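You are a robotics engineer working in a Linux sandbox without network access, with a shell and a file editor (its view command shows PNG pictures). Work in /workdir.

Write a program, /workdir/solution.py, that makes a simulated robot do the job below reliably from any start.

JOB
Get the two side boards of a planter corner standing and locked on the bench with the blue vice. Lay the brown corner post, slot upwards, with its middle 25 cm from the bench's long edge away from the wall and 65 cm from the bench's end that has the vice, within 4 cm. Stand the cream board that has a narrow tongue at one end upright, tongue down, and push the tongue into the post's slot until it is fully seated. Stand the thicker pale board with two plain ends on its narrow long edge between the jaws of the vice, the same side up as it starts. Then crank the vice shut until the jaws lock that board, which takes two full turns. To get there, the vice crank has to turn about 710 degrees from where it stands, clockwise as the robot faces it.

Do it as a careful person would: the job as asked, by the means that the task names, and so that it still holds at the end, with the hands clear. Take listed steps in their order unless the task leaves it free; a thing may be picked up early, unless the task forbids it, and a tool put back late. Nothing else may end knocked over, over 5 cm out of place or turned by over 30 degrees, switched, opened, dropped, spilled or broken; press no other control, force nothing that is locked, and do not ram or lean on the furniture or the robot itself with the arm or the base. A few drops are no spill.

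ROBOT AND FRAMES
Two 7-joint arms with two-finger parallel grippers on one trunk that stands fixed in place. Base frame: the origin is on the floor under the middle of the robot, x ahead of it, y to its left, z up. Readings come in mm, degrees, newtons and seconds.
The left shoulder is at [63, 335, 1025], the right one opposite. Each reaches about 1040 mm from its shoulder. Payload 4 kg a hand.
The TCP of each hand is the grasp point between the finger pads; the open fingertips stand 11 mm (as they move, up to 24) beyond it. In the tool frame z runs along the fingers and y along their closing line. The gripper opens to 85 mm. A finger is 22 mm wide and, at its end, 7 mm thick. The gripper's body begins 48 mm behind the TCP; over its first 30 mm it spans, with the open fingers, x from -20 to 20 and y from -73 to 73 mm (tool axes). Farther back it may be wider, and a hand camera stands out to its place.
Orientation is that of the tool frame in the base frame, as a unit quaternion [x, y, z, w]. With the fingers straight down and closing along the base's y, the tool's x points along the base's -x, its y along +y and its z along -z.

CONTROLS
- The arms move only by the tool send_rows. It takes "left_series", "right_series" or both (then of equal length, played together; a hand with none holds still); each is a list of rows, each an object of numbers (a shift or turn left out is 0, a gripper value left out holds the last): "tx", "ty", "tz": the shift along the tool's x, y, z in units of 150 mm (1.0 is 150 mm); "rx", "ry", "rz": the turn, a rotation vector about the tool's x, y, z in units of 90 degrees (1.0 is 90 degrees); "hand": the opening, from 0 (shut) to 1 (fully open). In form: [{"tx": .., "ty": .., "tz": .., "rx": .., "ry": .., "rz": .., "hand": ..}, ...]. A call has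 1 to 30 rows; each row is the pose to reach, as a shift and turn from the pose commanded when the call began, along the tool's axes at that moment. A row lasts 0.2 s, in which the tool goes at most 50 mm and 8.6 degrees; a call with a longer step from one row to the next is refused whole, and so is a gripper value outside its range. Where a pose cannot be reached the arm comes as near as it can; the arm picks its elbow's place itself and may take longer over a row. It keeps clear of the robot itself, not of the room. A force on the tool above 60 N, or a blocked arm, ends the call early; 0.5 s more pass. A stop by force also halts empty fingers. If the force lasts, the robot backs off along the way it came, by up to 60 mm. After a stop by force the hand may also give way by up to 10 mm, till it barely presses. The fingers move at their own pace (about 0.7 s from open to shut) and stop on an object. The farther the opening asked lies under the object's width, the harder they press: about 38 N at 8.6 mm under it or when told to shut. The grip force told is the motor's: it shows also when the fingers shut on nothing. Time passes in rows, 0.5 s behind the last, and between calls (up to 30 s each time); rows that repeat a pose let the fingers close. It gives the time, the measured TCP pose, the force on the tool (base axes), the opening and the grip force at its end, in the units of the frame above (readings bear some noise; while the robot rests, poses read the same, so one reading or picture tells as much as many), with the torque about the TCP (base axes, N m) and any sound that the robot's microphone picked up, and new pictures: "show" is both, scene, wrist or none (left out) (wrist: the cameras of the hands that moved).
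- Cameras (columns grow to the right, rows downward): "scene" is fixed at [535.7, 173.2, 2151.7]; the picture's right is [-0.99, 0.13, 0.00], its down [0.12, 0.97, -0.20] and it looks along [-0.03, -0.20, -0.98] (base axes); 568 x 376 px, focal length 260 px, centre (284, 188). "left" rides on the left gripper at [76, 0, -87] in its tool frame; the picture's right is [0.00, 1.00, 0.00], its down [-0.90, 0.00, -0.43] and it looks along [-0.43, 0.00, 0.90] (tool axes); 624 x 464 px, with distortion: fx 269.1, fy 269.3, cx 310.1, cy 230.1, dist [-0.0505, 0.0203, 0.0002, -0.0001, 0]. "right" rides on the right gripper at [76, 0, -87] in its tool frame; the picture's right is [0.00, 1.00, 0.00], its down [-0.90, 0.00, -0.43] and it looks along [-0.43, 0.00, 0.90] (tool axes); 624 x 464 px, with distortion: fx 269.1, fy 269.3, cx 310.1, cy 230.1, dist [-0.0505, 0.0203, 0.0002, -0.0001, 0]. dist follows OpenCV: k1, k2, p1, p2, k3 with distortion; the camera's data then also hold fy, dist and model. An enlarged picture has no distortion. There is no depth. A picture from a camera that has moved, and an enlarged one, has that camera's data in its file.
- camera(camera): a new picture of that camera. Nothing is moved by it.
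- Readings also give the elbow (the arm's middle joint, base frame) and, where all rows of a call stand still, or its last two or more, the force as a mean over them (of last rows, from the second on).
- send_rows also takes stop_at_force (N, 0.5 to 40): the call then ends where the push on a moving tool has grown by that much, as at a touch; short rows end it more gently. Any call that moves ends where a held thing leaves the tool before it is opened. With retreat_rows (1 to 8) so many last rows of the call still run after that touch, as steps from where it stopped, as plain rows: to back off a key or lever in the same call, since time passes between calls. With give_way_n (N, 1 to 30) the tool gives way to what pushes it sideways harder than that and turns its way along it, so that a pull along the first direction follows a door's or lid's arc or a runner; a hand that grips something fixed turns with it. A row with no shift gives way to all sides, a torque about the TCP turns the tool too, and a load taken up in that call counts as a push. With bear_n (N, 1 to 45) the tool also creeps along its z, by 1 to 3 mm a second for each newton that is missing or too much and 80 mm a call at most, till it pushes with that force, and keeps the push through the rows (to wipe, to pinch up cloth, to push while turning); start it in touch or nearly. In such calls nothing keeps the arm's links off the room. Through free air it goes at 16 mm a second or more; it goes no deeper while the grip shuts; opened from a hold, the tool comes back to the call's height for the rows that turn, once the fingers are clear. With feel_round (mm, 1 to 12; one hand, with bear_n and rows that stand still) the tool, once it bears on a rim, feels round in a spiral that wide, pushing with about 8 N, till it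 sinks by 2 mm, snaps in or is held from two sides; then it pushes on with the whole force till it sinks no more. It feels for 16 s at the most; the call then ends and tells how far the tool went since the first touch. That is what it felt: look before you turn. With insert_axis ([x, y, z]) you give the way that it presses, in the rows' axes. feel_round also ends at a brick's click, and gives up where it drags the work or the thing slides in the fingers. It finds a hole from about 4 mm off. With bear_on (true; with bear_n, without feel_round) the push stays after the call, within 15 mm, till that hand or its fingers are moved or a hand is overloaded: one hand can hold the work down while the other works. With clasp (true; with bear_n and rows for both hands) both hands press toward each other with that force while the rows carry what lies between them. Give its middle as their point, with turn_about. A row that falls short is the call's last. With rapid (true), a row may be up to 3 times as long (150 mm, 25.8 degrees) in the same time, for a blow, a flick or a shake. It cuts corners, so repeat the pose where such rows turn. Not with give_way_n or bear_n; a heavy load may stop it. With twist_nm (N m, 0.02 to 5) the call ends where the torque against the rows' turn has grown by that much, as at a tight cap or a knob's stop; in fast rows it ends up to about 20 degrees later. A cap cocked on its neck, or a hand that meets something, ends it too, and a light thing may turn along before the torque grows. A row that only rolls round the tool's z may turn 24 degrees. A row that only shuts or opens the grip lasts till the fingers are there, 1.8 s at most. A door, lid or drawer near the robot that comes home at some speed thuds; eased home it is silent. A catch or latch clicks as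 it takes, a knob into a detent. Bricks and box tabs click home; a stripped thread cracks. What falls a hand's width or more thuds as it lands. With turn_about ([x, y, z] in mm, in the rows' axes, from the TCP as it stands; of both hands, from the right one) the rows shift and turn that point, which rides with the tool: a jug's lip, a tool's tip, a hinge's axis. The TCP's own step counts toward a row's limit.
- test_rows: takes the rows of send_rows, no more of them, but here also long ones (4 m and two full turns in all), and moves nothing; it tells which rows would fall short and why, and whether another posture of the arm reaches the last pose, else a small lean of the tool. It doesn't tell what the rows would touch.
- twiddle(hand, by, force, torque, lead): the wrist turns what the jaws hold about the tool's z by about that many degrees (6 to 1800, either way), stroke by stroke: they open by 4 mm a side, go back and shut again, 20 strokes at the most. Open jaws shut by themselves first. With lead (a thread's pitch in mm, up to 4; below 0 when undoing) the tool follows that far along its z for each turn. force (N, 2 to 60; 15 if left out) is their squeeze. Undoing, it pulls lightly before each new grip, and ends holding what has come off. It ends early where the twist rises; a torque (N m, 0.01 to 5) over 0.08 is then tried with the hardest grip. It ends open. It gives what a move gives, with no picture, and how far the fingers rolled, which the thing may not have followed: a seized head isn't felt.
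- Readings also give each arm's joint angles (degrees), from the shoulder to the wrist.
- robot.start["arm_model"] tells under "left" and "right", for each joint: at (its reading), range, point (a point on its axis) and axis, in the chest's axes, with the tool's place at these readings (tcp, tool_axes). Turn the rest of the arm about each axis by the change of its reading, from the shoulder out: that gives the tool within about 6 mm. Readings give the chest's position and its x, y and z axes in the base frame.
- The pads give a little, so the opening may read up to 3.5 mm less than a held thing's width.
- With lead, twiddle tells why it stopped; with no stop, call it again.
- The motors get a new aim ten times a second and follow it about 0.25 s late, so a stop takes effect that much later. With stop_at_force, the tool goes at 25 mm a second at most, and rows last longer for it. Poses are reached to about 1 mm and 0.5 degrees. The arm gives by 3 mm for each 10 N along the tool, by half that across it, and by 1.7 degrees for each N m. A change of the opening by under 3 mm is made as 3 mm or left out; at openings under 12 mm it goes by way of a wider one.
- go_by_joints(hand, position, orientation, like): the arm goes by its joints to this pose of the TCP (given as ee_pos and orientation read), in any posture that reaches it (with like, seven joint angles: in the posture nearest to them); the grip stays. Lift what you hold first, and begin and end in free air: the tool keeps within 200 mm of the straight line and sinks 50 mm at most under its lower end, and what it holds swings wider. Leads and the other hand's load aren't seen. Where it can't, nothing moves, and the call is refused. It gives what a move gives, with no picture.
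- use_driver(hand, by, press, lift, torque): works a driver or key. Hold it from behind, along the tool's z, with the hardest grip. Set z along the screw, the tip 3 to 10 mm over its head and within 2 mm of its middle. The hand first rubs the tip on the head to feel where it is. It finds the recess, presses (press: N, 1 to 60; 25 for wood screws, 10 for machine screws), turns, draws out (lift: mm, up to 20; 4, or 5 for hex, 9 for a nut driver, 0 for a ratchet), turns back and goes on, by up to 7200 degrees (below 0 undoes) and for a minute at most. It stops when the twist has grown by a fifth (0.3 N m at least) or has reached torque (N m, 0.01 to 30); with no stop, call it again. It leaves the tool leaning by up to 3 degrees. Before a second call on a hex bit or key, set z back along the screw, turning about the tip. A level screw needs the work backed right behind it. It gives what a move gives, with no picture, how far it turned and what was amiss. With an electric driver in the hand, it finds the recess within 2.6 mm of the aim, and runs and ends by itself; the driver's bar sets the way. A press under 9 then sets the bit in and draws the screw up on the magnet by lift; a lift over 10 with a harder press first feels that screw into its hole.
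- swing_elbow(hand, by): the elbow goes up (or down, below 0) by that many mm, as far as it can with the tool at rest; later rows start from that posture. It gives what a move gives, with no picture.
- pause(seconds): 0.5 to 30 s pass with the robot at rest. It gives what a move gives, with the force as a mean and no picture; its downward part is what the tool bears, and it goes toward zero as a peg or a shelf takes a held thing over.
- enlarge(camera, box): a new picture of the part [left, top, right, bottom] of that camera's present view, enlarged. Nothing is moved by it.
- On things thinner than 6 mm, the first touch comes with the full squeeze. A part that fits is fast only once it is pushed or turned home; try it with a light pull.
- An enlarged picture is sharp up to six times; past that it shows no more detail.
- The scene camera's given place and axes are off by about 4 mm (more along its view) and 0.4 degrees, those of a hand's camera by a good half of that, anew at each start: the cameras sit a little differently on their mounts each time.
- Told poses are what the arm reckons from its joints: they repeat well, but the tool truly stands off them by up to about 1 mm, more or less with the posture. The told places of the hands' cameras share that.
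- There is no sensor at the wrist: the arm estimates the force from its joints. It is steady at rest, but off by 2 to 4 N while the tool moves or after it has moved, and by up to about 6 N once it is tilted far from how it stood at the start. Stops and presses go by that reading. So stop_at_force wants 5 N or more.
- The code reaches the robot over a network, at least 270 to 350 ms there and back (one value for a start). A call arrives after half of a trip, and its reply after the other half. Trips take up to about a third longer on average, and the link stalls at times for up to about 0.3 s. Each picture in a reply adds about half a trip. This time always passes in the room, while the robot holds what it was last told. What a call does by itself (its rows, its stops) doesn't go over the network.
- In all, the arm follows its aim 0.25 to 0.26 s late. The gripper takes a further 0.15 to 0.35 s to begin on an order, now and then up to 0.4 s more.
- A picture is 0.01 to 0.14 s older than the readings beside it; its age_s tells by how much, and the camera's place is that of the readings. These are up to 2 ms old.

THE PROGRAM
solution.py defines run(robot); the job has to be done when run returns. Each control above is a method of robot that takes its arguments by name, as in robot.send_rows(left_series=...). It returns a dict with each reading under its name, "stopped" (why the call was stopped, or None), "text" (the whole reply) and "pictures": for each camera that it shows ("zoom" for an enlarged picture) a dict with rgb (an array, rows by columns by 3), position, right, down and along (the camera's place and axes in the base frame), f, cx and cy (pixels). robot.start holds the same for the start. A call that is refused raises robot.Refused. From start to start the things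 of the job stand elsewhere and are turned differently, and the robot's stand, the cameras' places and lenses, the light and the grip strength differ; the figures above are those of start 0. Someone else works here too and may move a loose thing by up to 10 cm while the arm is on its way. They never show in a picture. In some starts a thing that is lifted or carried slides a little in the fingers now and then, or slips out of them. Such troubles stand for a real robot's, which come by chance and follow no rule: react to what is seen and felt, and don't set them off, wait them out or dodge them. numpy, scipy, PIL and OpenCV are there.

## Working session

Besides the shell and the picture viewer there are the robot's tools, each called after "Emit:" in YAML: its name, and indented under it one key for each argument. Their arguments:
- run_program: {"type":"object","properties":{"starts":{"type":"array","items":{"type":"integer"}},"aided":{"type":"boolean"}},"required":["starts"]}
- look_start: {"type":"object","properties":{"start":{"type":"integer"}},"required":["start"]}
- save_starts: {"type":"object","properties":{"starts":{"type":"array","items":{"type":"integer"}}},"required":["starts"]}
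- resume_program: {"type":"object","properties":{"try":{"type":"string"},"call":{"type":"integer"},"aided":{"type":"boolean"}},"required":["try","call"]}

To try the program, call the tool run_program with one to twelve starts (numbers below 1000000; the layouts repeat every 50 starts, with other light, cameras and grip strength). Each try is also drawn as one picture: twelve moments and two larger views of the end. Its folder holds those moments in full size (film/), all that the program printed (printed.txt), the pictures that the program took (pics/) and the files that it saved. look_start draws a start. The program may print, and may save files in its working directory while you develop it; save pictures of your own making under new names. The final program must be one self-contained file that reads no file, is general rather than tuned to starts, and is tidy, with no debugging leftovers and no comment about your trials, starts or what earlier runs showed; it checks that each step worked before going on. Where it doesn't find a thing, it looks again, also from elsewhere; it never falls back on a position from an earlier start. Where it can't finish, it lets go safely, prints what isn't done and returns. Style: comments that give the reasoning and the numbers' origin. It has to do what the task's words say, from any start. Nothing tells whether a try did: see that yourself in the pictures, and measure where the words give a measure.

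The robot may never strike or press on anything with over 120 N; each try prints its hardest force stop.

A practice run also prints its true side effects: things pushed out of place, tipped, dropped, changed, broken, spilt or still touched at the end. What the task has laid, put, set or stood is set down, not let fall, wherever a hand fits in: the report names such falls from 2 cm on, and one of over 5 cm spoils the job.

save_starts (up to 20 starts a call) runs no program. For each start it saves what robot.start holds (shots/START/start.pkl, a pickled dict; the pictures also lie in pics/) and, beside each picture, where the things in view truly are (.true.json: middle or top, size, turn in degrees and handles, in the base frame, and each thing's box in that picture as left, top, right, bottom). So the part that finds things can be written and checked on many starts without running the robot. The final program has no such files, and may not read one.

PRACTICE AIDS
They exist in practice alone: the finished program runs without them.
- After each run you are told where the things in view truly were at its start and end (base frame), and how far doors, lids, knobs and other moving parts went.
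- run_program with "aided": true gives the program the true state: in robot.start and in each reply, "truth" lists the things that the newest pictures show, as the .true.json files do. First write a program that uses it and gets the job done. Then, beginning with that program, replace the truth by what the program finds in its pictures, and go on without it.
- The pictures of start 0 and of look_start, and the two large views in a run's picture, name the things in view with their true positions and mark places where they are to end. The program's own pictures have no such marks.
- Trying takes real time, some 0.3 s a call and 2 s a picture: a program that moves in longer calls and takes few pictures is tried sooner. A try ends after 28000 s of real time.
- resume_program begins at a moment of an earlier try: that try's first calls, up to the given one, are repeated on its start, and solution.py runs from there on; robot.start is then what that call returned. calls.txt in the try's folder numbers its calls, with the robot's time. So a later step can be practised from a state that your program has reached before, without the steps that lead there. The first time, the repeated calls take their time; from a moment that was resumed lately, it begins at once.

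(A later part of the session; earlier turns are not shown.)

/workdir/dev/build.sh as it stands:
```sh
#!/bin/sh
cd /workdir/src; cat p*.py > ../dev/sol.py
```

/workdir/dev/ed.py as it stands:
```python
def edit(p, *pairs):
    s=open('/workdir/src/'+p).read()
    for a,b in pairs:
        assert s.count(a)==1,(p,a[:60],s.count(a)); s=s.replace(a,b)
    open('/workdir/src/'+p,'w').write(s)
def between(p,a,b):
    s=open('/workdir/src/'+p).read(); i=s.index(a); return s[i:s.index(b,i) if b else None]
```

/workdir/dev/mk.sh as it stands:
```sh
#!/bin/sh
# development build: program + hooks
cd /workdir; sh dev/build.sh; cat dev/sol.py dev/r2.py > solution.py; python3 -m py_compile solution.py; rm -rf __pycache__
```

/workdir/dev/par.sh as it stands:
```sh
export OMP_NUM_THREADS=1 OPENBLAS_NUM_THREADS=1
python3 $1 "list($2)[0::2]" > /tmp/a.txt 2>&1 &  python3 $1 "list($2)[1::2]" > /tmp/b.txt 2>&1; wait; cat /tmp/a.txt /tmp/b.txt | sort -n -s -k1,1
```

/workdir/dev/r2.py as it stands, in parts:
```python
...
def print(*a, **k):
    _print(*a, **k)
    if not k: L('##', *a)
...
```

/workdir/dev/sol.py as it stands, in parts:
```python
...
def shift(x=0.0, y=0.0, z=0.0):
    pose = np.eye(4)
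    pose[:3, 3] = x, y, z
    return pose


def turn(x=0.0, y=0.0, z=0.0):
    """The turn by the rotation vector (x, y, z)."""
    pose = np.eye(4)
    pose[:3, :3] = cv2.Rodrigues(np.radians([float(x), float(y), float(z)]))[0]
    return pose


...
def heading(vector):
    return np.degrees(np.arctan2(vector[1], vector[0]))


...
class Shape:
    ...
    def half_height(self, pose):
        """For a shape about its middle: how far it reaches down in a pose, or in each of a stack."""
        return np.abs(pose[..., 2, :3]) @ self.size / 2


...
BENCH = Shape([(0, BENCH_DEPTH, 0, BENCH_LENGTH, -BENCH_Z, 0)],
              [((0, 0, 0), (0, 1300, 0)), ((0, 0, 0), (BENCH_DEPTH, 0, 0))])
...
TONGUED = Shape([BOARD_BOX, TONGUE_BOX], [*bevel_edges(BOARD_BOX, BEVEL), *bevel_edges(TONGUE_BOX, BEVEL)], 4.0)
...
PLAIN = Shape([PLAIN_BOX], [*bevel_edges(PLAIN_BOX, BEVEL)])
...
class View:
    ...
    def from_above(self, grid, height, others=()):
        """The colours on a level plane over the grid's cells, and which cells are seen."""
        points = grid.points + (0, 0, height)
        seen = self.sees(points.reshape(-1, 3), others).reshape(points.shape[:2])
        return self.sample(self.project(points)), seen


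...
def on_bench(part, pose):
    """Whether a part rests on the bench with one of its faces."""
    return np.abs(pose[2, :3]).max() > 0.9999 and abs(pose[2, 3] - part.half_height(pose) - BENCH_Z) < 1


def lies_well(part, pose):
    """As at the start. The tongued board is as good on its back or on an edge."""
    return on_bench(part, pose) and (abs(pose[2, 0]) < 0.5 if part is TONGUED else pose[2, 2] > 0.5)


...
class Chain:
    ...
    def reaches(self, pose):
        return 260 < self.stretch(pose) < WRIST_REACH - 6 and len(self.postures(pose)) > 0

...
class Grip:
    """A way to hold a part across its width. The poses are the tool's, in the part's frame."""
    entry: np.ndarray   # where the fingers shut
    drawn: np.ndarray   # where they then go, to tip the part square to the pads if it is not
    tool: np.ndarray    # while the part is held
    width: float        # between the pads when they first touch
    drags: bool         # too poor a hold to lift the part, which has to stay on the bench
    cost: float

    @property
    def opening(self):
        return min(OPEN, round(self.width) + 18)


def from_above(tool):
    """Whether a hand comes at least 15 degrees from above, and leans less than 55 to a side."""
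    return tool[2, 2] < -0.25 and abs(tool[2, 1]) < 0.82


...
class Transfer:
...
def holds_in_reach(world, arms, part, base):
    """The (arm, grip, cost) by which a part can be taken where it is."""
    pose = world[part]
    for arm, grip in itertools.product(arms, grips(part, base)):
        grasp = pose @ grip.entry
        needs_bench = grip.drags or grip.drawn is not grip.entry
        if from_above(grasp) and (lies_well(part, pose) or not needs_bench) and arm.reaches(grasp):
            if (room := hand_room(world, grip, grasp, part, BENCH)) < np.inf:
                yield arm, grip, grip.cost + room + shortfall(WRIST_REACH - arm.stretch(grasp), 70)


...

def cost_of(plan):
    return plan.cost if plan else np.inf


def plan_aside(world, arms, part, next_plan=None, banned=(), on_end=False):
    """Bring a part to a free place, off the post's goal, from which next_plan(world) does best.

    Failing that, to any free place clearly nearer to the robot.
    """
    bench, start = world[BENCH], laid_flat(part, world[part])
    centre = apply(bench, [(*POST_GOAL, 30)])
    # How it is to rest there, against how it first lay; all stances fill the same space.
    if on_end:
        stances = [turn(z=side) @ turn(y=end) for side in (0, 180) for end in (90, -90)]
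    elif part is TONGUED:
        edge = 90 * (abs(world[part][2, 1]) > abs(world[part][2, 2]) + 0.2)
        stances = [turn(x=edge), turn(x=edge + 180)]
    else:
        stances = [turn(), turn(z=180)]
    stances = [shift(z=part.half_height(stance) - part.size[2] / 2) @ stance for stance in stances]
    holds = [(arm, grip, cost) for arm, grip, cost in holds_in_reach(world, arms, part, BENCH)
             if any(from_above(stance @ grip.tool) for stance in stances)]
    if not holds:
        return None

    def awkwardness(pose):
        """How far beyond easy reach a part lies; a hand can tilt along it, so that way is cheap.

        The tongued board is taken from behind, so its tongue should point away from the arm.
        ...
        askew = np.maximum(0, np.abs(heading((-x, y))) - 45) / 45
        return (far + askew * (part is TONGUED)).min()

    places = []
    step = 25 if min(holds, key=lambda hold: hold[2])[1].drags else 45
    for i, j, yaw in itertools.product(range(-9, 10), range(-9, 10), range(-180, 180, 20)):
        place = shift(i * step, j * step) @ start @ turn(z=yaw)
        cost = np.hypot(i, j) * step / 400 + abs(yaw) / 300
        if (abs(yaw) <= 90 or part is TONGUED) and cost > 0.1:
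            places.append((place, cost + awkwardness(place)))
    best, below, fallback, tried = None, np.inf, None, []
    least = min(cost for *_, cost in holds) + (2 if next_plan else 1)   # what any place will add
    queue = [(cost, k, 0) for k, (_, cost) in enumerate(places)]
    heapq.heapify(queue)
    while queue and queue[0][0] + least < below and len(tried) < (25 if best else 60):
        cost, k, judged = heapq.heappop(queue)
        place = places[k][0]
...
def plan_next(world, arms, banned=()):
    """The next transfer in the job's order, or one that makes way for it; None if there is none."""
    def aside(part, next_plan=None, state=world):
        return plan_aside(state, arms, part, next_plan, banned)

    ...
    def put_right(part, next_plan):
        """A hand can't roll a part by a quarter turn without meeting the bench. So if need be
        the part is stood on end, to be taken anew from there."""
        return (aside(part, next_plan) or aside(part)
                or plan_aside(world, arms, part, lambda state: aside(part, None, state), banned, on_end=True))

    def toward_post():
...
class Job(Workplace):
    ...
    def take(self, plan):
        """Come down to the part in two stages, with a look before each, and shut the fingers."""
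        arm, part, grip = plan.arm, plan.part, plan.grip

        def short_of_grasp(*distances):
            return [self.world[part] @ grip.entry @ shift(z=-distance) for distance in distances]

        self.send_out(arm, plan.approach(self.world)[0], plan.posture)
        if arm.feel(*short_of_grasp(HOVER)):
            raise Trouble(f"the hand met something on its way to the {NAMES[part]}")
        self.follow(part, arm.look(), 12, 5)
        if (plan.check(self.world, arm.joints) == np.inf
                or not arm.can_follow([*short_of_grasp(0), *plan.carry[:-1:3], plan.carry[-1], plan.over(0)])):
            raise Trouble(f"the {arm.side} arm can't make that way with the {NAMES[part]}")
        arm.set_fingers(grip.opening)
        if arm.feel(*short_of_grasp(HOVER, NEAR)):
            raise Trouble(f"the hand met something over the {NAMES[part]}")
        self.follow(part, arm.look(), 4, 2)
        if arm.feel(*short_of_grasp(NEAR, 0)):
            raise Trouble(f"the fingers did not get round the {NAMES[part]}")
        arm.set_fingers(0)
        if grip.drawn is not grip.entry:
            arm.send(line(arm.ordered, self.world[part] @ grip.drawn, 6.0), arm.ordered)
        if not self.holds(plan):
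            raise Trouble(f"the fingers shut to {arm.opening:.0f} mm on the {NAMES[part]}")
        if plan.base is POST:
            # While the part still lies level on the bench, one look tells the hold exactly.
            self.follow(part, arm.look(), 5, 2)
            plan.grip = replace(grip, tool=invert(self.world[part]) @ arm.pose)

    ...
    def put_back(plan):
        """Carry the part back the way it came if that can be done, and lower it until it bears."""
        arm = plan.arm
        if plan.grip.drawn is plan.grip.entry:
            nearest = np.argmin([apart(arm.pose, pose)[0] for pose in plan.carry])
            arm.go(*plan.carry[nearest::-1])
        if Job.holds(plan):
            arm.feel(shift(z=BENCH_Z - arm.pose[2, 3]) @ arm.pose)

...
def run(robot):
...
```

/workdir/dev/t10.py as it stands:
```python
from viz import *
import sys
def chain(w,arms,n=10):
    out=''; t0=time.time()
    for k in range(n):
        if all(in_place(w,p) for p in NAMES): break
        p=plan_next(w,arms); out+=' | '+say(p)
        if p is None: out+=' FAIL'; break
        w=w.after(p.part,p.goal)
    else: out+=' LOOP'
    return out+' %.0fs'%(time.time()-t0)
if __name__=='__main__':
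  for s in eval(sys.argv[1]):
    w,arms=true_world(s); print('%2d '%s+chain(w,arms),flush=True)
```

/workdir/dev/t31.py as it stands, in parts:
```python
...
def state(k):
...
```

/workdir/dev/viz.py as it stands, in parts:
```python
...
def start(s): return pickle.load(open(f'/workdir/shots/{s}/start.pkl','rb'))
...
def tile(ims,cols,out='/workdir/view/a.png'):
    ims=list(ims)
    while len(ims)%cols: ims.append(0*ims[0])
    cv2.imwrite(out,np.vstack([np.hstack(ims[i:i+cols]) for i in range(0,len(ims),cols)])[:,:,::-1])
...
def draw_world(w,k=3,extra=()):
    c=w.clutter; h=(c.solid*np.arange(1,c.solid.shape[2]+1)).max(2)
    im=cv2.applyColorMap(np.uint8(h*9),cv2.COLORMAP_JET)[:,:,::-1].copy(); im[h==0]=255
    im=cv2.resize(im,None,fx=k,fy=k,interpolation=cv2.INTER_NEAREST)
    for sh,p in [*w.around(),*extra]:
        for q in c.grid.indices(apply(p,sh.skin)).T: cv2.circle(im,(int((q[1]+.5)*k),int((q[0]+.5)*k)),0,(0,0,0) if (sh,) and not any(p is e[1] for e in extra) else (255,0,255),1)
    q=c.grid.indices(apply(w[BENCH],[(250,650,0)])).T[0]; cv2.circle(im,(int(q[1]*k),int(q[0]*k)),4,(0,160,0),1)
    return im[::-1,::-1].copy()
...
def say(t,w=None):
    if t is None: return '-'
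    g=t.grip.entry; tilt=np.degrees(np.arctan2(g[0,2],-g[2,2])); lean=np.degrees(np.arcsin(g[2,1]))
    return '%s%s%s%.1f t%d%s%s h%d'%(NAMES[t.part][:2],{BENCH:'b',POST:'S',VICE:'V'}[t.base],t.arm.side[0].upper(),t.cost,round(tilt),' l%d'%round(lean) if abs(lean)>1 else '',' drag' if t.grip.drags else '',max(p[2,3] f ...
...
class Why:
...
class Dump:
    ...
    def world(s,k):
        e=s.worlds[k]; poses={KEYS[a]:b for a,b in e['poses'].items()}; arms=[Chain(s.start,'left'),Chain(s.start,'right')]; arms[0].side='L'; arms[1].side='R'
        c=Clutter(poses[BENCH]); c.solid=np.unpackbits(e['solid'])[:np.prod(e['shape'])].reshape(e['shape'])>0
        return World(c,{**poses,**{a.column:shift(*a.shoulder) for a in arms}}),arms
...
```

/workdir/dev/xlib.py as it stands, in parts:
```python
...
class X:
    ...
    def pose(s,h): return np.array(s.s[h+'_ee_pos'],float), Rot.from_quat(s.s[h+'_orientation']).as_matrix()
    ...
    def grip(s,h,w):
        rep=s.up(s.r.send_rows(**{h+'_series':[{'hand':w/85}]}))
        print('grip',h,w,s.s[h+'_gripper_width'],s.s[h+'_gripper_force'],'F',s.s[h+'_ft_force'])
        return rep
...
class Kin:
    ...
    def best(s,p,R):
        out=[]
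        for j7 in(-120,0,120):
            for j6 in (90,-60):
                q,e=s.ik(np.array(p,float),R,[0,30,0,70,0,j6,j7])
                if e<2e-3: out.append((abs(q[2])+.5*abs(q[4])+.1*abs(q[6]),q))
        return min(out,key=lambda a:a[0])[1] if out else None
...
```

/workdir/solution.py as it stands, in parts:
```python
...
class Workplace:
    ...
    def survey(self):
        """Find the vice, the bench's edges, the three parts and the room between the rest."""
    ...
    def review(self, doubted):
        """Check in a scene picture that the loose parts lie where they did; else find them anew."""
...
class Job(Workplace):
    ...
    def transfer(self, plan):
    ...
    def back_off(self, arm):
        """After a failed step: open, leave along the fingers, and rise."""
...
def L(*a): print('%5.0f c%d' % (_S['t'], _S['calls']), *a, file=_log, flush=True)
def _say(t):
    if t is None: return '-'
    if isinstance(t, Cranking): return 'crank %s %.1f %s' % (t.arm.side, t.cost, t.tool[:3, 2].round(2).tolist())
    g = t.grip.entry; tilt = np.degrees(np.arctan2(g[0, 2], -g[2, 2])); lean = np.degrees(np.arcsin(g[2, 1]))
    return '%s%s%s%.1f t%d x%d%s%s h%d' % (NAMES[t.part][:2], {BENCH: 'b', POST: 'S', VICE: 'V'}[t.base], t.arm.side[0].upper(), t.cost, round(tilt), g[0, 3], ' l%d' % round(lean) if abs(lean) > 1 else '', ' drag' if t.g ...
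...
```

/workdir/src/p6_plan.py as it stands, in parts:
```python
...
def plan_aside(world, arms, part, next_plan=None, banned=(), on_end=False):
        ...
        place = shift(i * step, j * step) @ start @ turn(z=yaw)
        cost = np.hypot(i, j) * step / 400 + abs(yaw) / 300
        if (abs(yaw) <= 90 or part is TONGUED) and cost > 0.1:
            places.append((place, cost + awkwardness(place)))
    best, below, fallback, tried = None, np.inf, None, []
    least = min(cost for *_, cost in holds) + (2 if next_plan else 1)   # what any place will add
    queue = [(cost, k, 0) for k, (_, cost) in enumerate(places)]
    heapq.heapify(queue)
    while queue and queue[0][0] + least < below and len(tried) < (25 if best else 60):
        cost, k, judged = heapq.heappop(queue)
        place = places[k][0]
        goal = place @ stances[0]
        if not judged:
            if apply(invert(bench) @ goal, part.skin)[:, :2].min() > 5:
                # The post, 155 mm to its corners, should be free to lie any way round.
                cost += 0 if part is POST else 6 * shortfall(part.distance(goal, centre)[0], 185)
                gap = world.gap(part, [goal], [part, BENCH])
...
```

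```bash
cd /workdir/runs; for d in 01[5-9]* 02[0-6]*; do [ -f $d/log.txt ] && awk -v d=$d '/ PLAN /{p=$4" "$5" "$6" "$7" "$8} /## Trying again.*left the tool/{w=1; pl=p; next} w&&/ track /{print d, pl, "->", $6, $(NF); w=0}' $d/log.txt; done | cut -c1-100
```

```text
016_start5 toSL2.5 t45 x-51 h30 1s -> tongued 0/0.0
018_start2 plVR4.1 t45 x-8 h260 0s -> plain 90/0.0
018_start5 pobR4.9 t30 x-1 h95 2s -> post 0/0.0
018_start5 tobL1.3 t0 x0 h30 1s -> tongued 0/0.0
020_start2 toSL1.9 t35 x-15 h135 1s -> tongued 0/0.0
020_start8 toSL0.7 t35 x-15 h30 1s -> tongued 23/0.0
022_start12 plbL6.8 t-30 x5 l-35 h2 -> plain 0/0.0
022_start12 toSL1.1 t25 x-14 h131 1s -> post 0/0.0
023_start14 plVR0.8 t0 x0 h45 0s -> plain 0/0.0
023_start18 plbL0.8 t0 x0 h0 26s -> plain 0/0.0
023_start19 toSR1.1 t25 x-14 h131 1s -> post 0/0.0
023_start20 toSL1.0 t35 x-15 h141 2s -> post 0/0.0
024_start38 pobL4.4 t0 x0 h0 6s -> post 0/0.0
025_start26 toSL1.0 t35 x-15 h115 1s -> post 0/0.0
025_start28 plbL7.4 t0 x0 l35 h62 -> plain 0/0.0
025_start31 toSL1.9 t35 x-15 h142 1s -> post 0/0.0
026_start0 toSL0.9 t35 x-15 h139 1s -> post 0/0.0
026_start33 plbL1.3 t15 x-3 h0 6s -> plain 0/0.0
026_start33 pobL1.5 t15 x0 h0 5s -> post 0/0.0
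026_start36 pobL4.5 t15 x0 h0 8s -> post 0/0.0
026_start36 tobL1.3 t0 x0 h0 2s -> tongued 0/0.0
026_start36 plVR1.6 t-30 x5 h60 0s -> plain 89/90.0
026_start37 tobL4.9 t0 x0 l6 h0 -> tongued 0/0.0
026_start39 pobL5.3 t0 x0 h0 34s -> post 0/0.0
026_start39 tobL1.4 t0 x0 h0 9s -> tongued 0/0.0
026_start39 toSL2.2 t45 x-16 h144 6s -> post 0/0.0
```

```bash
cd /workdir/dev; cat > t32.py <<'EOF'
from t31 import *
ims=[]
for k in eval(sys.argv[1]):
    w,arms=state(k); print(k,w[PLAIN][:3,3],heading(w[PLAIN][:,0]).round(),arms[0].shoulder, heading(w[BENCH][:,0]).round())
    print('  ',[(a.side,(w[PLAIN]@g.entry)[:3,2].round(1).tolist(),round(c,1)) for a,g,c in holds_in_reach(w,arms,PLAIN,BENCH)][::2])
    t=time.time()
    with Why(): p=plan_aside(w,arms,PLAIN,None,(),on_end=True)
    print(say(p),'%.0fs'%(time.time()-t))
    ims.append(draw_world(w,3,[(PLAIN,p.goal)] if p else []))
tile(ims,2)
EOF
OMP_NUM_THREADS=1 python3 t32.py "[0,1,2,4]"
```

```text
0 [744.3  10.4 872.5] -145.0 [  60.   329.9 1024.7] 0.0
   [('R', [0.2, 0.1, -1.0], np.float64(2.1))]
{'room_cost ok': 236, 'best_posture:1047': 104, 'check:1160': 104, 'trace0.4:4': 85, 'room_cost:1250': 24, 'trace0.4:47': 11, 'trace0.3:4': 7, 'trace0.3:47': 1}
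- 6s
1 [585.6 695.  872.5] -86.0 [  60.   329.9 1024.9] 45.0
   [('L', [-0.0, -0.0, -1.0], np.float64(1.3)), ('L', [-0.0, 0.3, -1.0], np.float64(1.7)), ('L', [-0.0, 0.3, -1.0], np.float64(1.7))]
{'room_cost ok': 435, 'check:1160': 172, 'best_posture:1047': 129, 'trace0.2:4': 86, 'room_cost:1250': 79, 'best_posture:1054': 43, 'trace0.8:4': 6, 'trace0.5:6': 6, 'trace0.7:6': 6, 'trace0.4:4': 4, 'trace0.8:6': 4, 'trace0.6:6': 3}
- 8s
2 [506.3 -21.1 872.5] 87.0 [  60.1  330.  1024.7] 0.0
   [('L', [0.0, -0.0, -1.0], np.float64(0.0)), ('L', [-0.0, -0.3, -1.0], np.float64(0.2)), ('L', [-0.0, -0.5, -0.9], np.float64(0.5)), ('L', [-0.0, -0.3, -1.0], np.float64(0.2)), ('L', [-0.0, -0.5, -0.9], np.float64(0.5)), ('L', [-0.0, -0.7, -0.7], np.float64(1.2)), ('R', [0.0, 0.3, -1.0], np.float64(0.2)), ('R', [0.0, 0.5, -0.9], np.float64(0.5)), ('R', [0.0, 0.7, -0.7], np.float64(1.6)), ('R', [-0.0, -0.3, -1.0], np.float64(0.2)), ('R', [-0.0, -0.5, -0.9], np.float64(0.5)), ('R', [-0.0, -0.7, -0.7], np.float64(1.8))]
{'room_cost ok': 465, 'check:1160': 194, 'best_posture:1047': 121, 'best_posture:1054': 73, 'room_cost:1250': 29, 'trace0.2:6': 26, 'trace0.2:4': 22, 'trace0.9:': 11, 'trace0.5:67': 8, 'trace0.5:6': 7, 'trace0.7:6': 6, 'trace0.8:6': 6}
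plbL1.1 t-90 l-90 h94 END 6s
4 [650.1 -18.5 872.5] 90.0 [  60.2  329.8 1024.9] 0.0
   [('L', [0.0, -0.0, -1.0], np.float64(0.6)), ('L', [-0.0, -0.5, -0.9], np.float64(0.5)), ('L', [-0.0, -0.3, -1.0], np.float64(0.3)), ('L', [-0.0, -0.7, -0.7], np.float64(1.2)), ('R', [0.0, 0.3, -1.0], np.float64(0.2)), ('R', [0.0, -0.0, -1.0], np.float64(0.4))]
{'room_cost ok': 176, 'check:1160': 64, 'best_posture:1054': 47, 'room_cost:1250': 18, 'best_posture:1047': 17, 'trace0.5:4': 6, 'best_posture ok': 6, 'trace0.8:4': 5, 'check ok': 3, 'trace0.6:4': 2, 'trace1.0:7': 1, 'trace0.7:7': 1}
plbL1.5 t-90 l-90 h0 END 4s
```

View /workdir/view/a.png

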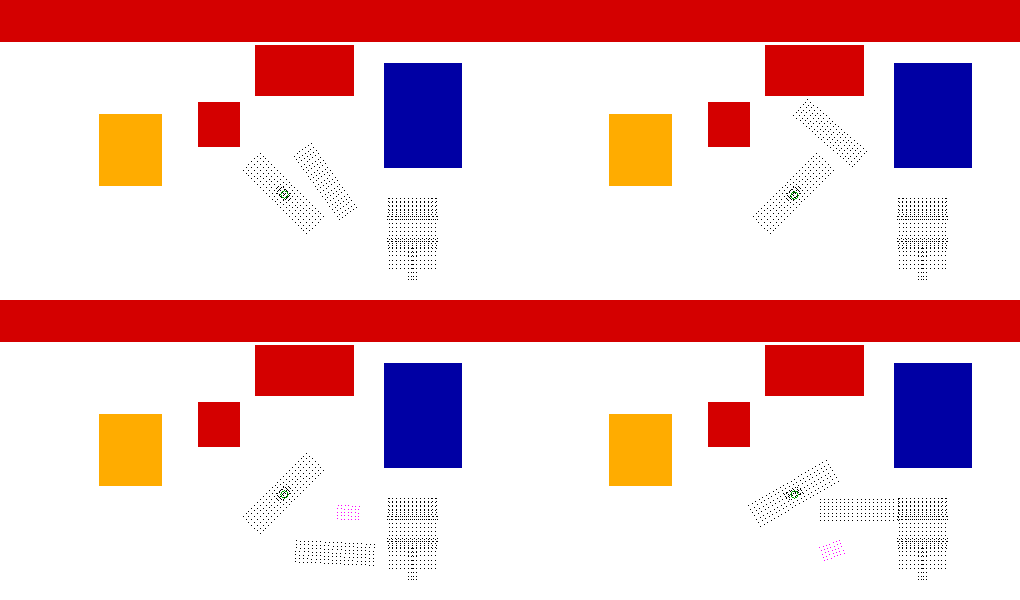

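```bash
cd /workdir/dev; cat > /tmp/e.py <<'EOF'
import sys; sys.path.insert(0,'/workdir/dev')
from ed import *
edit('p4_world.py',
('''def lies_well(part, pose):
    """As at the start. The tongued board is as good on its back or on an edge."""
    return on_bench(part, pose) and (abs(pose[2, 0]) < 0.5 if part is TONGUED else pose[2, 2] > 0.5)
''','''def lies_flat(part, pose):
    return on_bench(part, pose) and abs(pose[2, 0]) < 0.5


def lies_well(part, pose):
    """As at the start. The tongued board is as good on its back or on an edge."""
    return lies_flat(part, pose) and (part is TONGUED or pose[2, 2] > 0.5)
'''))
edit('p6_plan.py',
('''        needs_bench = grip.drags or grip.drawn is not grip.entry
        if from_above(grasp) and (lies_well(part, pose) or not needs_bench) and arm.reaches(grasp):
''','''        suits = lies_well(part, pose) if grip.leans else lies_flat(part, pose) or not grip.drags
        if suits and from_above(grasp) and arm.reaches(grasp):
'''),
('''    @property
    def opening(self):
''','''    @property
    def leans(self):
        return self.drawn is not self.entry

    @property
    def opening(self):
'''),
('''def plan_aside(world, arms, part, next_plan=None, banned=(), on_end=False):
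    """Bring a part to a free place, off the post's goal, from which next_plan(world) does best.

    Failing that, to any free place clearly nearer to the robot.
    """
''','''def plan_aside(world, arms, part, next_plan=None, banned=(), stances=None):
    """Bring a part to a free place, off the post's goal, from which next_plan(world) does best.

    Failing that, to any free place clearly nearer to the robot. The stances are turns against how
    the part first lay, which all fill the same space; without them it is laid as it should lie.
    """
'''),
('''    # How it is to rest there, against how it first lay; all stances fill the same space.
    if on_end:
        stances = [turn(z=side) @ turn(y=end) for side in (0, 180) for end in (90, -90)]
    elif part is TONGUED:
        edge = 90 * (abs(world[part][2, 1]) > abs(world[part][2, 2]) + 0.2)
        stances = [turn(x=edge), turn(x=edge + 180)]
    else:
        stances = [turn(), turn(z=180)]
    stances = [shift(z=part.half_height(stance) - part.size[2] / 2) @ stance for stance in stances]
''','''    if not stances and part is TONGUED:
        edge = 90 * (abs(world[part][2, 1]) > abs(world[part][2, 2]) + 0.2)
        stances = [turn(x=edge), turn(x=edge + 180)]
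    stances = [shift(z=part.half_height(stance) - part.size[2] / 2) @ stance
               for stance in stances or both_ways(turn())]
'''),
('''def cost_of(plan):
    return plan.cost if plan else np.inf
''','''def cost_of(plan):
    return plan.cost if plan else np.inf


def both_ways(*stances):
    return [turn(z=side) @ stance for side in (0, 180) for stance in stances]
'''),
('''        """A hand can't roll a part by a quarter turn without meeting the bench. So if need be
        the part is stood on end, to be taken anew from there."""
        return (aside(part, next_plan) or aside(part)
                or plan_aside(world, arms, part, lambda state: aside(part, None, state), banned, on_end=True))
''','''        """A hand can't roll a part by a quarter turn without meeting the bench. So if need be the
        part is stood on end and taken anew, and before that brought to where there is room to."""
        def up_end(state, then=None):
            return plan_aside(state, arms, part, then, banned, both_ways(turn(y=90), turn(y=-90)))

        as_it_lies = turn(x=90 * round(heading(world[part][2, :0:-1]) / 90))
        return (aside(part, next_plan) or aside(part)
                or (up_end(world) and up_end(world, lambda state: aside(part, None, state)))
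                or plan_aside(world, arms, part, up_end, banned, both_ways(as_it_lies)))
'''))
edit('p8_job.py',
('if grip.drawn is not grip.entry:','if grip.leans:'),
('if plan.grip.drawn is plan.grip.entry:','if not plan.grip.leans:'))
EOF
python3 /tmp/e.py; sh build.sh; grep -n "drawn is" sol.py; (sh par.sh t31.py "range(40)" > /tmp/t31.txt 2>&1 &) ; sleep 575; cat /tmp/a.txt /tmp/b.txt | sort -n
```

```text
1073:        return self.drawn is not self.entry
  0 [289 510]  | - FAIL 4s
  1 [450 527]  | - FAIL 8s
  2 [ 51 478]  | plbL1.5 t-90 l90 h93 END | plbL2.3 t-15 h6 | plVR0.5 t0 h45 91s
  3 [  9 867]  | plbL1.4 t-90 l-90 h92 END | plbL1.8 t-15 h7 | plVR2.0 t-45 h60 88s
  4 [195 431]  | plbL1.5 t-90 l-90 h0 END | plbR2.2 t-15 h7 | plVR0.9 t0 h45 106s
  5 [431 497]  | - FAIL 10s
  6 [203 468]  | plbR2.9 t-90 l-90 h89 END | plbR3.4 t-45 h7 | plVR1.2 t-15 h60 100s
  7 [189 445]  | plbL2.0 t-90 l90 h45 END | plbR1.5 t-15 h6 | plVR0.7 t0 h30 104s
  8 [ 73 470]  | plbR1.8 t90 l90 h35 END | plbL2.8 t45 h6 | plVR1.2 t-30 h60 123s
  9 [159 475]  | plbL1.3 t-90 l90 h91 END | plbL2.7 t-45 h24 | plVL0.7 t0 h45 144s
 10 [237 451]  | plbR3.8 t-90 l90 h60 END | plbL1.6 t-15 h6 | plVR1.5 t-45 h60 115s
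 11 [289 396]  | - FAIL 125s
```

```bash
cd /workdir/dev; pkill -f par.sh; pkill -f t31.py; sed -i 's/heading(world\[part\]\[2, :0:-1\])/heading(world[part][2, [2, 1]])/' ../src/p6_plan.py; sh build.sh;  (sh par.sh t31.py "[0,1,5,11,*range(12,40)]" > /tmp/t31.txt 2>&1 &) ; sleep 575; cat /tmp/a.txt /tmp/b.txt | sort -n
```

```text
  0 [289 510]  | plbR2.6 t-90 l-90 h0 | plbR4.7 t-90 l-90 h98 END | plbR2.1 t-30 h7 | plVR1.0 t0 h60 226s
  5 [431 497]  | plbR2.8 t-90 l90 h0 | plbR1.7 t-90 l90 h95 END | plbR2.8 t-15 h6 | plVR1.0 t0 h60 211s
 12 [ 94 435]  | plbR1.2 t-90 l-90 h29 END | plbR3.3 t-30 h58 | plVR0.8 t0 h45 79s
```

```bash
sleep 560; cat /tmp/a.txt /tmp/b.txt | sort -n
```

```text
  0 [289 510]  | plbR2.6 t-90 l-90 h0 | plbR4.7 t-90 l-90 h98 END | plbR2.1 t-30 h7 | plVR1.0 t0 h60 226s
  1 [450 527]  | plbL3.7 t-90 l90 drag h0 | plbL3.4 t-90 l90 h89 END | plbR1.5 t-165 h0 END | plbL1.8 t-150 h0 END | plbL0.5 t-165 h0 END | plbL0.6 t-165 h0 END | plbL0.5 t-165 h0 END | plbL0.6 t-165 h0 END | plbL0.5 t-165 h0 END | plbL0.6 t-165 h0 END LOOP 852s
  5 [431 497]  | plbR2.8 t-90 l90 h0 | plbR1.7 t-90 l90 h95 END | plbR2.8 t-15 h6 | plVR1.0 t0 h60 211s
 11 [289 396]  | plbR0.7 t90 l90 h0 | plbR2.8 t90 l90 h97 END | plbL2.8 t30 h8 | plVR1.0 t0 h60 204s
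 12 [ 94 435]  | plbR1.2 t-90 l-90 h29 END | plbR3.3 t-30 h58 | plVR0.8 t0 h45 79s
 14 [ 64 499]  | plbR1.6 t90 l-90 h94 END | plbR2.5 t30 h9 | plVR0.6 t0 h45 146s
 16 [ 60 480]  | plbR1.6 t90 l-90 h45 END | plbR3.5 t15 h65 | plVR0.8 t0 h60 96s
 18 [263 438]  | plbL1.7 t-90 l90 h89 END | plbL1.8 t-15 h6 | plVL0.9 t0 h60 141s
```

```bash
cd /workdir/dev; pkill -f par.sh; pkill -f t31.py; cat > /tmp/e.py <<'EOF'
import sys; sys.path.insert(0,'/workdir/dev')
from ed import *
edit('p6_plan.py',
('''def both_ways(*stances):
    return [turn(z=side) @ stance for side in (0, 180) for stance in stances]


''',''),
('banned=(), stances=None):','banned=(), stance=None):'),
('''    Failing that, to any free place clearly nearer to the robot. The stances are turns against how
    the part first lay, which all fill the same space; without them it is laid as it should lie.
''','''    Failing that, to any free place clearly nearer to the robot. The stance is how it is to rest
    there, as a turn against how it first lay; without one it is laid as it should lie.
'''),
('''    if not stances and part is TONGUED:
        edge = 90 * (abs(world[part][2, 1]) > abs(world[part][2, 2]) + 0.2)
        stances = [turn(x=edge), turn(x=edge + 180)]
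    stances = [shift(z=part.half_height(stance) - part.size[2] / 2) @ stance
               for stance in stances or both_ways(turn())]
''','''    if stance is None:
        stance = turn(x=90 * (part is TONGUED and abs(world[part][2, 1]) > abs(world[part][2, 2]) + 0.2))
    # Half a turn about its axis of symmetry is as good.
    stances = [shift(z=part.half_height(stance) - part.size[2] / 2) @ stance @ half_turn
               for half_turn in (turn(), turn(x=180) if part is TONGUED else turn(z=180))]
'''),
('''        if (abs(yaw) <= 90 or part is TONGUED) and cost > 0.1:''','''        if (abs(yaw) <= 90 or part is TONGUED or stance[2, 2] < 0.5) and cost > 0.1:'''),
('''        def up_end(state, then=None):
            return plan_aside(state, arms, part, then, banned, both_ways(turn(y=90), turn(y=-90)))

        as_it_lies = turn(x=90 * round(heading(world[part][2, [2, 1]]) / 90))
''','''        as_it_lies = turn(x=90 * round(heading(world[part][2, [2, 1]]) / 90))

        def up_end(state, then=None):
            return plan_aside(state, arms, part, then, banned, turn(y=90) @ as_it_lies)

'''),
('banned, both_ways(as_it_lies)))','banned, as_it_lies))'))
EOF
python3 /tmp/e.py; sh build.sh; sed -n '/^def plan_aside/,/^def in_place/p' sol.py | grep -n stance;  (sh par.sh t31.py "[1,13,*range(14,40),0,2,3,4,5]" > /tmp/t31.txt 2>&1 &) ; sleep 570; cat /tmp/a.txt /tmp/b.txt | sort -n
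```

```text
1:def plan_aside(world, arms, part, next_plan=None, banned=(), stance=None):
4:    Failing that, to any free place clearly nearer to the robot. The stance is how it is to rest
9:    if stance is None:
10:        stance = turn(x=90 * (part is TONGUED and abs(world[part][2, 1]) > abs(world[part][2, 2]) + 0.2))
12:    stances = [shift(z=part.half_height(stance) - part.size[2] / 2) @ stance @ half_turn
15:             if any(from_above(stance @ grip.tool) for stance in stances)]
34:        if (abs(yaw) <= 90 or part is TONGUED or stance[2, 2] < 0.5) and cost > 0.1:
43:        goal = place @ stances[0]
47:                cost += 0 if part is POST else 6 * shortfall(part.distance(goal, centre)[0], 185)
53:                or all(arm.stretch(place @ stance @ grip.tool) > WRIST_REACH - 6
54:                       for (arm, grip, _), stance in itertools.product(holds, stances))):
58:        goals = [(place @ stance, cost) for stance in stances]
 13 [187 432]  | plbL2.3 t0 l-90 h0 | plbL2.4 t90 l90 h94 END | plbL2.1 t15 h6 | plVL0.9 t0 h45 516s
```

```bash
cd /workdir/dev; cat /tmp/a.txt /tmp/b.txt; pkill -f par.sh; pkill -f t31.py; cat > t33.py <<'EOF'
from t31 import *
import sol,cProfile,pstats
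w,arms=state(int(sys.argv[1]))
inner=sol.plan_aside; depth=[0]; log=[]
def f(world,arms,part,next_plan=None,banned=(),stance=None):
    depth[0]+=1; t=time.time(); p=inner(world,arms,part,next_plan,banned,stance); depth[0]-=1
    print(' '*depth[0]+'%s%.0f'%('+' if p else '-',time.time()-t),end='\n' if not depth[0] else '',flush=True); return p
sol.plan_aside=f
cProfile.run('p=plan_next(w,arms)','/tmp/prof'); print(say(p))
pstats.Stats('/tmp/prof').sort_stats('cumtime').print_stats(22)
EOF
OMP_NUM_THREADS=1 timeout 560 python3 t33.py 14 | cut -c1-150 | grep -v "^$"
```

```text
 13 [187 432]  | plbL2.3 t0 l-90 h0 | plbL2.4 t90 l90 h94 END | plbL2.1 t15 h6 | plVL0.9 t0 h45 516s
-1
-0
+6
 -8 +4 +2 +11 +2 +1 -4 +1 +1 +3 +3 +2 -5 -4 +7 -0 -3 -3 +10 +3 +4 +2 -0 -0 +4+90
plbR1.3 t90 l90 h127 END
Sun Dec 27 07:10:54 2026    /tmp/prof
         27816621 function calls (27816570 primitive calls) in 96.592 seconds
   Ordered by: cumulative time
   List reduced from 229 to 22 due to restriction <22>
   ncalls  tottime  percall  cumtime  percall filename:lineno(function)
        1    0.000    0.000   96.595   96.595 {built-in method builtins.exec}
        1    0.000    0.000   96.595   96.595 <string>:1(<module>)
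        1    0.000    0.000   96.595   96.595 /workdir/dev/sol.py:1435(plan_next)
        1    0.000    0.000   96.594   96.594 /workdir/dev/sol.py:1464(put_right)
     29/4    0.038    0.001   96.594   24.148 /workdir/dev/t33.py:5(f)
     29/4    2.122    0.073   96.589   24.147 /workdir/dev/sol.py:1353(plan_aside)
        2    0.000    0.000   95.945   47.972 /workdir/dev/sol.py:1469(up_end)
       27    0.000    0.000   87.503    3.241 /workdir/dev/sol.py:1437(aside)
       25    0.000    0.000   86.854    3.474 /workdir/dev/sol.py:1473(<lambda>)
      329    0.115    0.000   64.452    0.196 /workdir/dev/sol.py:1273(plan_transfer)
     1324    0.048    0.000   57.902    0.044 /workdir/dev/sol.py:1152(check)
    24499    0.574    0.000   45.299    0.002 /workdir/dev/sol.py:726(distance)
    23456    0.135    0.000   44.994    0.002 /workdir/dev/sol.py:733(gaps)
   168937   11.699    0.000   39.913    0.000 /workdir/dev/sol.py:154(distance)
     1538    0.023    0.000   31.902    0.021 /workdir/dev/sol.py:1160(follow)
     1538    0.052    0.000   31.879    0.021 /workdir/dev/sol.py:1046(best_posture)
    27813    6.665    0.000   27.485    0.001 /workdir/dev/sol.py:825(settle)
    21431    0.035    0.000   27.429    0.001 /workdir/dev/sol.py:738(gap)
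     1538    0.682    0.000   23.363    0.015 /workdir/dev/sol.py:851(trace)
  1154407   22.937    0.000   22.937    0.000 {method 'reduce' of 'numpy.ufunc' objects}
      216    0.041    0.000   18.630    0.086 /workdir/dev/sol.py:1127(lowest_carry)
      675    0.043    0.000   17.748    0.026 /workdir/dev/sol.py:1116(clear)
```

```bash
cd /workdir/dev; cat > /tmp/e.py <<'EOF'
import sys; sys.path.insert(0,'/workdir/dev')
from ed import *
edit('p6_plan.py',
('''    if stance is None:
        stance = turn(x=90''','''    enough = 25 if stance is None else 8    # places to compare; plans that look far ahead are slow
    if stance is None:
        stance = turn(x=90'''),
('len(tried) < (25 if best else 60)','len(tried) < (enough if best else 60)'))
EOF
python3 /tmp/e.py; sh mk.sh; cat xlib.py | head -30; cat > x2.py <<'EOF'

# test: first lay the plain board on its side by way of standing it on end, then do the job
_work = Job.work
def _first(self):
    self.survey()
    w = self.world
    def on_side(state): return plan_aside(state, self.arms, PLAIN, None, (), turn(x=90))
    for step in (lambda s: plan_aside(s, self.arms, PLAIN, on_side, (), turn(y=90)), on_side):
        plan = step(self.world); L('XPLAN', _say(plan))
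        if not plan: break
        try: self.transfer(plan); self.review([])
        except Trouble as t: print('X', t); self.back_off(plan.arm); self.review([PLAIN])
    self.survey = lambda: None
    _work(self)
Job.work = _first
EOF
cat x2.py >> ../solution.py
```

```text
import numpy as np, cv2, pickle, time
from scipy.spatial.transform import Rotation as Rot
def Rz(a): return Rot.from_euler('z',a,degrees=True).as_matrix()
def Ry(a): return Rot.from_euler('y',a,degrees=True).as_matrix()
def Rx(a): return Rot.from_euler('x',a,degrees=True).as_matrix()
DOWN=np.diag([-1.,1,-1])
class X:
    def __init__(s,robot):
        s.r=robot; s.s=dict(robot.start); s.n=0; s.q=False; s.log=[]
    def up(s,rep):
        s.s.update(rep); s.last=rep
        if rep.get('stopped'): print('   STOPPED',rep['stopped'][:150])
        return rep
    def pose(s,h): return np.array(s.s[h+'_ee_pos'],float), Rot.from_quat(s.s[h+'_orientation']).as_matrix()
    def rows(s,h,poses,grip=None):
        p0,R0=s.pose(h); out=[]
        for p,R in poses:
            t=R0.T@(np.array(p)-p0)/150; r=Rot.from_matrix(R0.T@R).as_rotvec(degrees=True)/90
            d=dict(zip(['tx','ty','tz','rx','ry','rz'],map(float,[*t,*r])))
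            if grip is not None: d['hand']=grip/85
            out.append(d)
        return out
    def move(s,h,p,R=None,step=35,rs=7,grip=None,**kw):
        p0,R0=s.pose(h); p=np.array(p,float)
        if R is None: R=R0
        rv=Rot.from_matrix(R0.T@R).as_rotvec()
        n=max(1,int(np.ceil(max(np.linalg.norm(p-p0)/step,np.degrees(np.linalg.norm(rv))/rs))))
        P=[(p0+(p-p0)*k/n,R0@Rot.from_rotvec(rv*k/n).as_matrix()) for k in range(1,n+1)]
        for i in range(0,n,25):
            rep=s.up(s.r.send_rows(**{h+'_series':s.rows(h,P[i:i+25],grip)},**kw))
```

Emit:
run_program:
  starts: [36,1,39,32]
  aided: true

```text
start 36: the program ran to its end; ended at 617 s after 216 calls; force stops 0; side effects: none; picture: runs/027_start36/film.png
truly, at the start (base frame, mm): mortised post middle [495.0, 8.0, 882.0], turned 88.0 degrees; joinery bench top top [830.0, 500.0, 850.0], turned -90.0 degrees; tenoned rail middle [689.0, 459.0, 865.0], turned -141.0 degrees; mortise top [495.0, 8.0, 875.0], turned 88.0 degrees; door rail middle [778.0, 187.0, 885.0], turned -15.0 degrees; vice jaws top [586.0, -280.0, 900.0], turned -90.0 degrees; vice crank middle [399.0, -280.0, 974.0], turned to 0.0 degrees (shut 0.0, open 1800.0); vice jaw middle [536.0, -280.0, 930.0], slid to 0.0 (shut 0.0, open 50.0)
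truly, at the end (base frame, mm): mortised post middle [701.0, 153.0, 882.0], turned 45.0 degrees; joinery bench top top [830.0, 500.0, 850.0], turned -90.0 degrees; tenoned rail middle [701.0, 153.0, 976.0], turned 155.0 degrees; door rail middle [596.0, -276.0, 935.0], turned 90.0 degrees; vice crank middle [399.0, -275.0, 974.0], turned to 714.1 degrees (shut 0.0, open 1800.0)
truly, parts that move: vice crank turns from 0 (shut) to 1800 (open) degrees: 0 at the start, 0 to 714.1 on the way, 714.1 at the end; vice jaw slides from 0 (shut) to 50 (open) mm: 0 at the start, 0 to 19.8 on the way, 19.8 at the end; wax warmer switch turns from 0 (shut) to 90 (open) degrees: 0 at the start, 0 to 0 on the way, 0 at the end; radio volume knob turns from 0 (shut) to 270 (open) degrees: 0 at the start, 0 to 0 on the way, 0 at the end; radio tuning knob turns from 0 (shut) to 270 (open) degrees: 0 at the start, 0 to 0 on the way, 0 at the end
X the plain board is not where it was
Trying again: the left hand was stopped (stopped in row 5 (left hand): the held thing left the tool; the commanded pose is now the measured one).
The job is done.
plbL1.5 t30 x-5 h0 | plbL1.6 t-30 x5 h0 | pobL4.5 t15 x0 h0 | tobL1.3 t0 x0 h0 | toSL1.5 t35 x-15 h142 | plVR1.3 t-15 x3 h60 | crank left 0.6 [0.42, -0.31, -0.85] sim 616 s, 216 calls, 43 pics

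start 1: the program ran to its end; ended at 394 s after 128 calls; force stops 0; side effects: none; picture: runs/027_start1/film.png
truly, at the start (base frame, mm): mortised post middle [395.0, 494.0, 882.0], turned 164.0 degrees; joinery bench top top [198.0, 976.0, 850.0], turned -45.0 degrees; tenoned rail middle [101.0, 598.0, 865.0], turned -53.0 degrees; mortise top [395.0, 494.0, 875.0], turned 164.0 degrees; door rail middle [515.0, 857.0, 885.0], turned -64.0 degrees; vice jaws top [577.0, 252.0, 900.0], turned -45.0 degrees; vice crank middle [445.0, 120.0, 974.0], turned to 0.0 degrees (shut 0.0, open 1800.0); vice jaw middle [542.0, 216.0, 930.0], slid to 0.0 (shut 0.0, open 50.0)
truly, at the end (base frame, mm): mortised post middle [357.0, 642.0, 882.0], turned -165.0 degrees; joinery bench top top [198.0, 976.0, 850.0], turned -45.0 degrees; tenoned rail middle [356.0, 642.0, 976.0], turned 69.0 degrees; mortise top [357.0, 642.0, 875.0], turned -165.0 degrees; door rail middle [582.0, 261.0, 935.0], turned 135.0 degrees; vice crank middle [441.0, 123.0, 974.0], turned to 714.3 degrees (shut 0.0, open 1800.0)
truly, parts that move: vice crank turns from 0 (shut) to 1800 (open) degrees: 0 at the start, 0 to 714.3 on the way, 714.3 at the end; vice jaw slides from 0 (shut) to 50 (open) mm: 0 at the start, 0 to 19.8 on the way, 19.8 at the end; radio volume knob turns from 0 (shut) to 270 (open) degrees: 0 at the start, 0 to 0 on the way, 0 at the end; radio tuning knob turns from 0 (shut) to 270 (open) degrees: 0 at the start, 0 to 0 on the way, 0 at the end; wax warmer switch turns from 0 (shut) to 90 (open) degrees: 0 at the start, 0 to 0 on the way, 0 at the end
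The job is done.
plbL2.4 t30 x-70 drag h0 | pobL1.2 t0 x0 h0 | toSL1.0 t35 x-15 h136 | plVL1.7 t0 x0 h30 | crank left 0.5 [0.42, -0.0, -0.91] sim 393 s, 128 calls, 26 pics

start 39: the program ran to its end; ended at 992 s after 344 calls; force stops 0; side effects: none; picture: runs/027_start39/film.png
truly, at the start (base frame, mm): mortised post middle [261.0, 558.0, 882.0], turned 120.0 degrees; joinery bench top top [198.0, 905.0, 850.0], turned -45.0 degrees; tenoned rail middle [-21.0, 746.0, 865.0], turned -167.0 degrees; mortise top [261.0, 558.0, 875.0], turned 120.0 degrees; door rail middle [472.0, 675.0, 885.0], turned 176.0 degrees; vice jaws top [577.0, 181.0, 900.0], turned -45.0 degrees; vice crank middle [445.0, 49.0, 974.0], turned to 0.0 degrees (shut 0.0, open 1800.0); vice jaw middle [542.0, 146.0, 930.0], slid to 0.0 (shut 0.0, open 50.0)
truly, at the end (base frame, mm): mortised post middle [359.0, 570.0, 882.0], turned 45.0 degrees; joinery bench top top [198.0, 905.0, 850.0], turned -45.0 degrees; tenoned rail middle [359.0, 570.0, 976.0], turned 48.0 degrees; door rail middle [582.0, 190.0, 935.0], turned 135.0 degrees; vice crank middle [441.0, 53.0, 974.0], turned to 713.4 degrees (shut 0.0, open 1800.0)
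truly, parts that move: vice crank turns from 0 (shut) to 1800 (open) degrees: 0 at the start, 0 to 713.4 on the way, 713.4 at the end; vice jaw slides from 0 (shut) to 50 (open) mm: 0 at the start, 0 to 19.8 on the way, 19.8 at the end; wax warmer switch turns from 0 (shut) to 90 (open) degrees: 0 at the start, 0 to 0 on the way, 0 at the end; radio volume knob turns from 0 (shut) to 270 (open) degrees: 0 at the start, 0 to 0 on the way, 0 at the end; radio tuning knob turns from 0 (shut) to 270 (open) degrees: 0 at the start, 0 to 0 on the way, 0 at the end
Trying again: the left hand was stopped (stopped in row 3 (left hand): the held thing left the tool; the commanded pose is now the measured one).
Trying again: the left hand was stopped (stopped in row 11 (left hand): the held thing left the tool; the commanded pose is now the measured one).
Trying again: the left hand was stopped (stopped in row 8 (left hand): the held thing left the tool; the commanded pose is now the measured one).
The job is done.
plbL1.8 t-90 x1 l90 h92 END | plbL3.1 t90 x-4 l-90 h84 END | plbL2.5 t15 x-3 h6 | pobL1.1 t0 x0 h0 | toSL0.8 t35 x-15 h137 | tobL0.9 t0 x0 h0 | toSL1.0 t35 x-15 h135 | tobL0.8 t0 x0 h0 | toSL1.6 t25 x-14 h128 | plVL0.9 t0 x0 h45 | crank left 0.5 [0.42, -0.0, -0.91] sim 991 s, 344 calls, 69 pics

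start 32: the program ran to its end; ended at 537 s after 185 calls; force stops 0; side effects: none; picture: runs/027_start32/film.png
truly, at the start (base frame, mm): mortised post middle [603.0, 0.0, 882.0], turned -174.0 degrees; joinery bench top top [830.0, 550.0, 850.0], turned -90.0 degrees; tenoned rail middle [666.0, 420.0, 865.0], turned 118.0 degrees; mortise top [603.0, 0.0, 875.0], turned -174.0 degrees; door rail middle [772.0, 175.0, 885.0], turned 30.0 degrees; vice jaws top [586.0, -230.0, 900.0], turned -90.0 degrees; vice crank middle [399.0, -230.0, 974.0], turned to 0.0 degrees (shut 0.0, open 1800.0); vice jaw middle [536.0, -230.0, 930.0], slid to 0.0 (shut 0.0, open 50.0)
truly, at the end (base frame, mm): mortised post middle [704.0, 202.0, 882.0], turned -150.0 degrees; joinery bench top top [830.0, 550.0, 850.0], turned -90.0 degrees; tenoned rail middle [704.0, 202.0, 976.0], turned -149.0 degrees; door rail middle [596.0, -226.0, 935.0], turned 90.0 degrees; vice crank middle [399.0, -225.0, 974.0], turned to 714.0 degrees (shut 0.0, open 1800.0)
truly, parts that move: vice crank turns from 0 (shut) to 1800 (open) degrees: 0 at the start, 0 to 714 on the way, 714 at the end; vice jaw slides from 0 (shut) to 50 (open) mm: 0 at the start, 0 to 19.8 on the way, 19.8 at the end; radio volume knob turns from 0 (shut) to 270 (open) degrees: 0 at the start, 0 to 0 on the way, 0 at the end; radio tuning knob turns from 0 (shut) to 270 (open) degrees: 0 at the start, 0 to 0 on the way, 0 at the end; wax warmer switch turns from 0 (shut) to 90 (open) degrees: 0 at the start, 0 to 0 on the way, 0 at the end
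X the plain board is not where it was
The job is done.
plbL1.4 t0 x0 h0 | pobL5.0 t15 x0 h60 | tobL1.1 t0 x0 h0 | toSL1.5 t25 x-14 h134 | plVR1.2 t30 x-5 h60 | crank left 0.5 [0.42, -0.0, -0.91] sim 537 s, 185 calls, 36 pics
```

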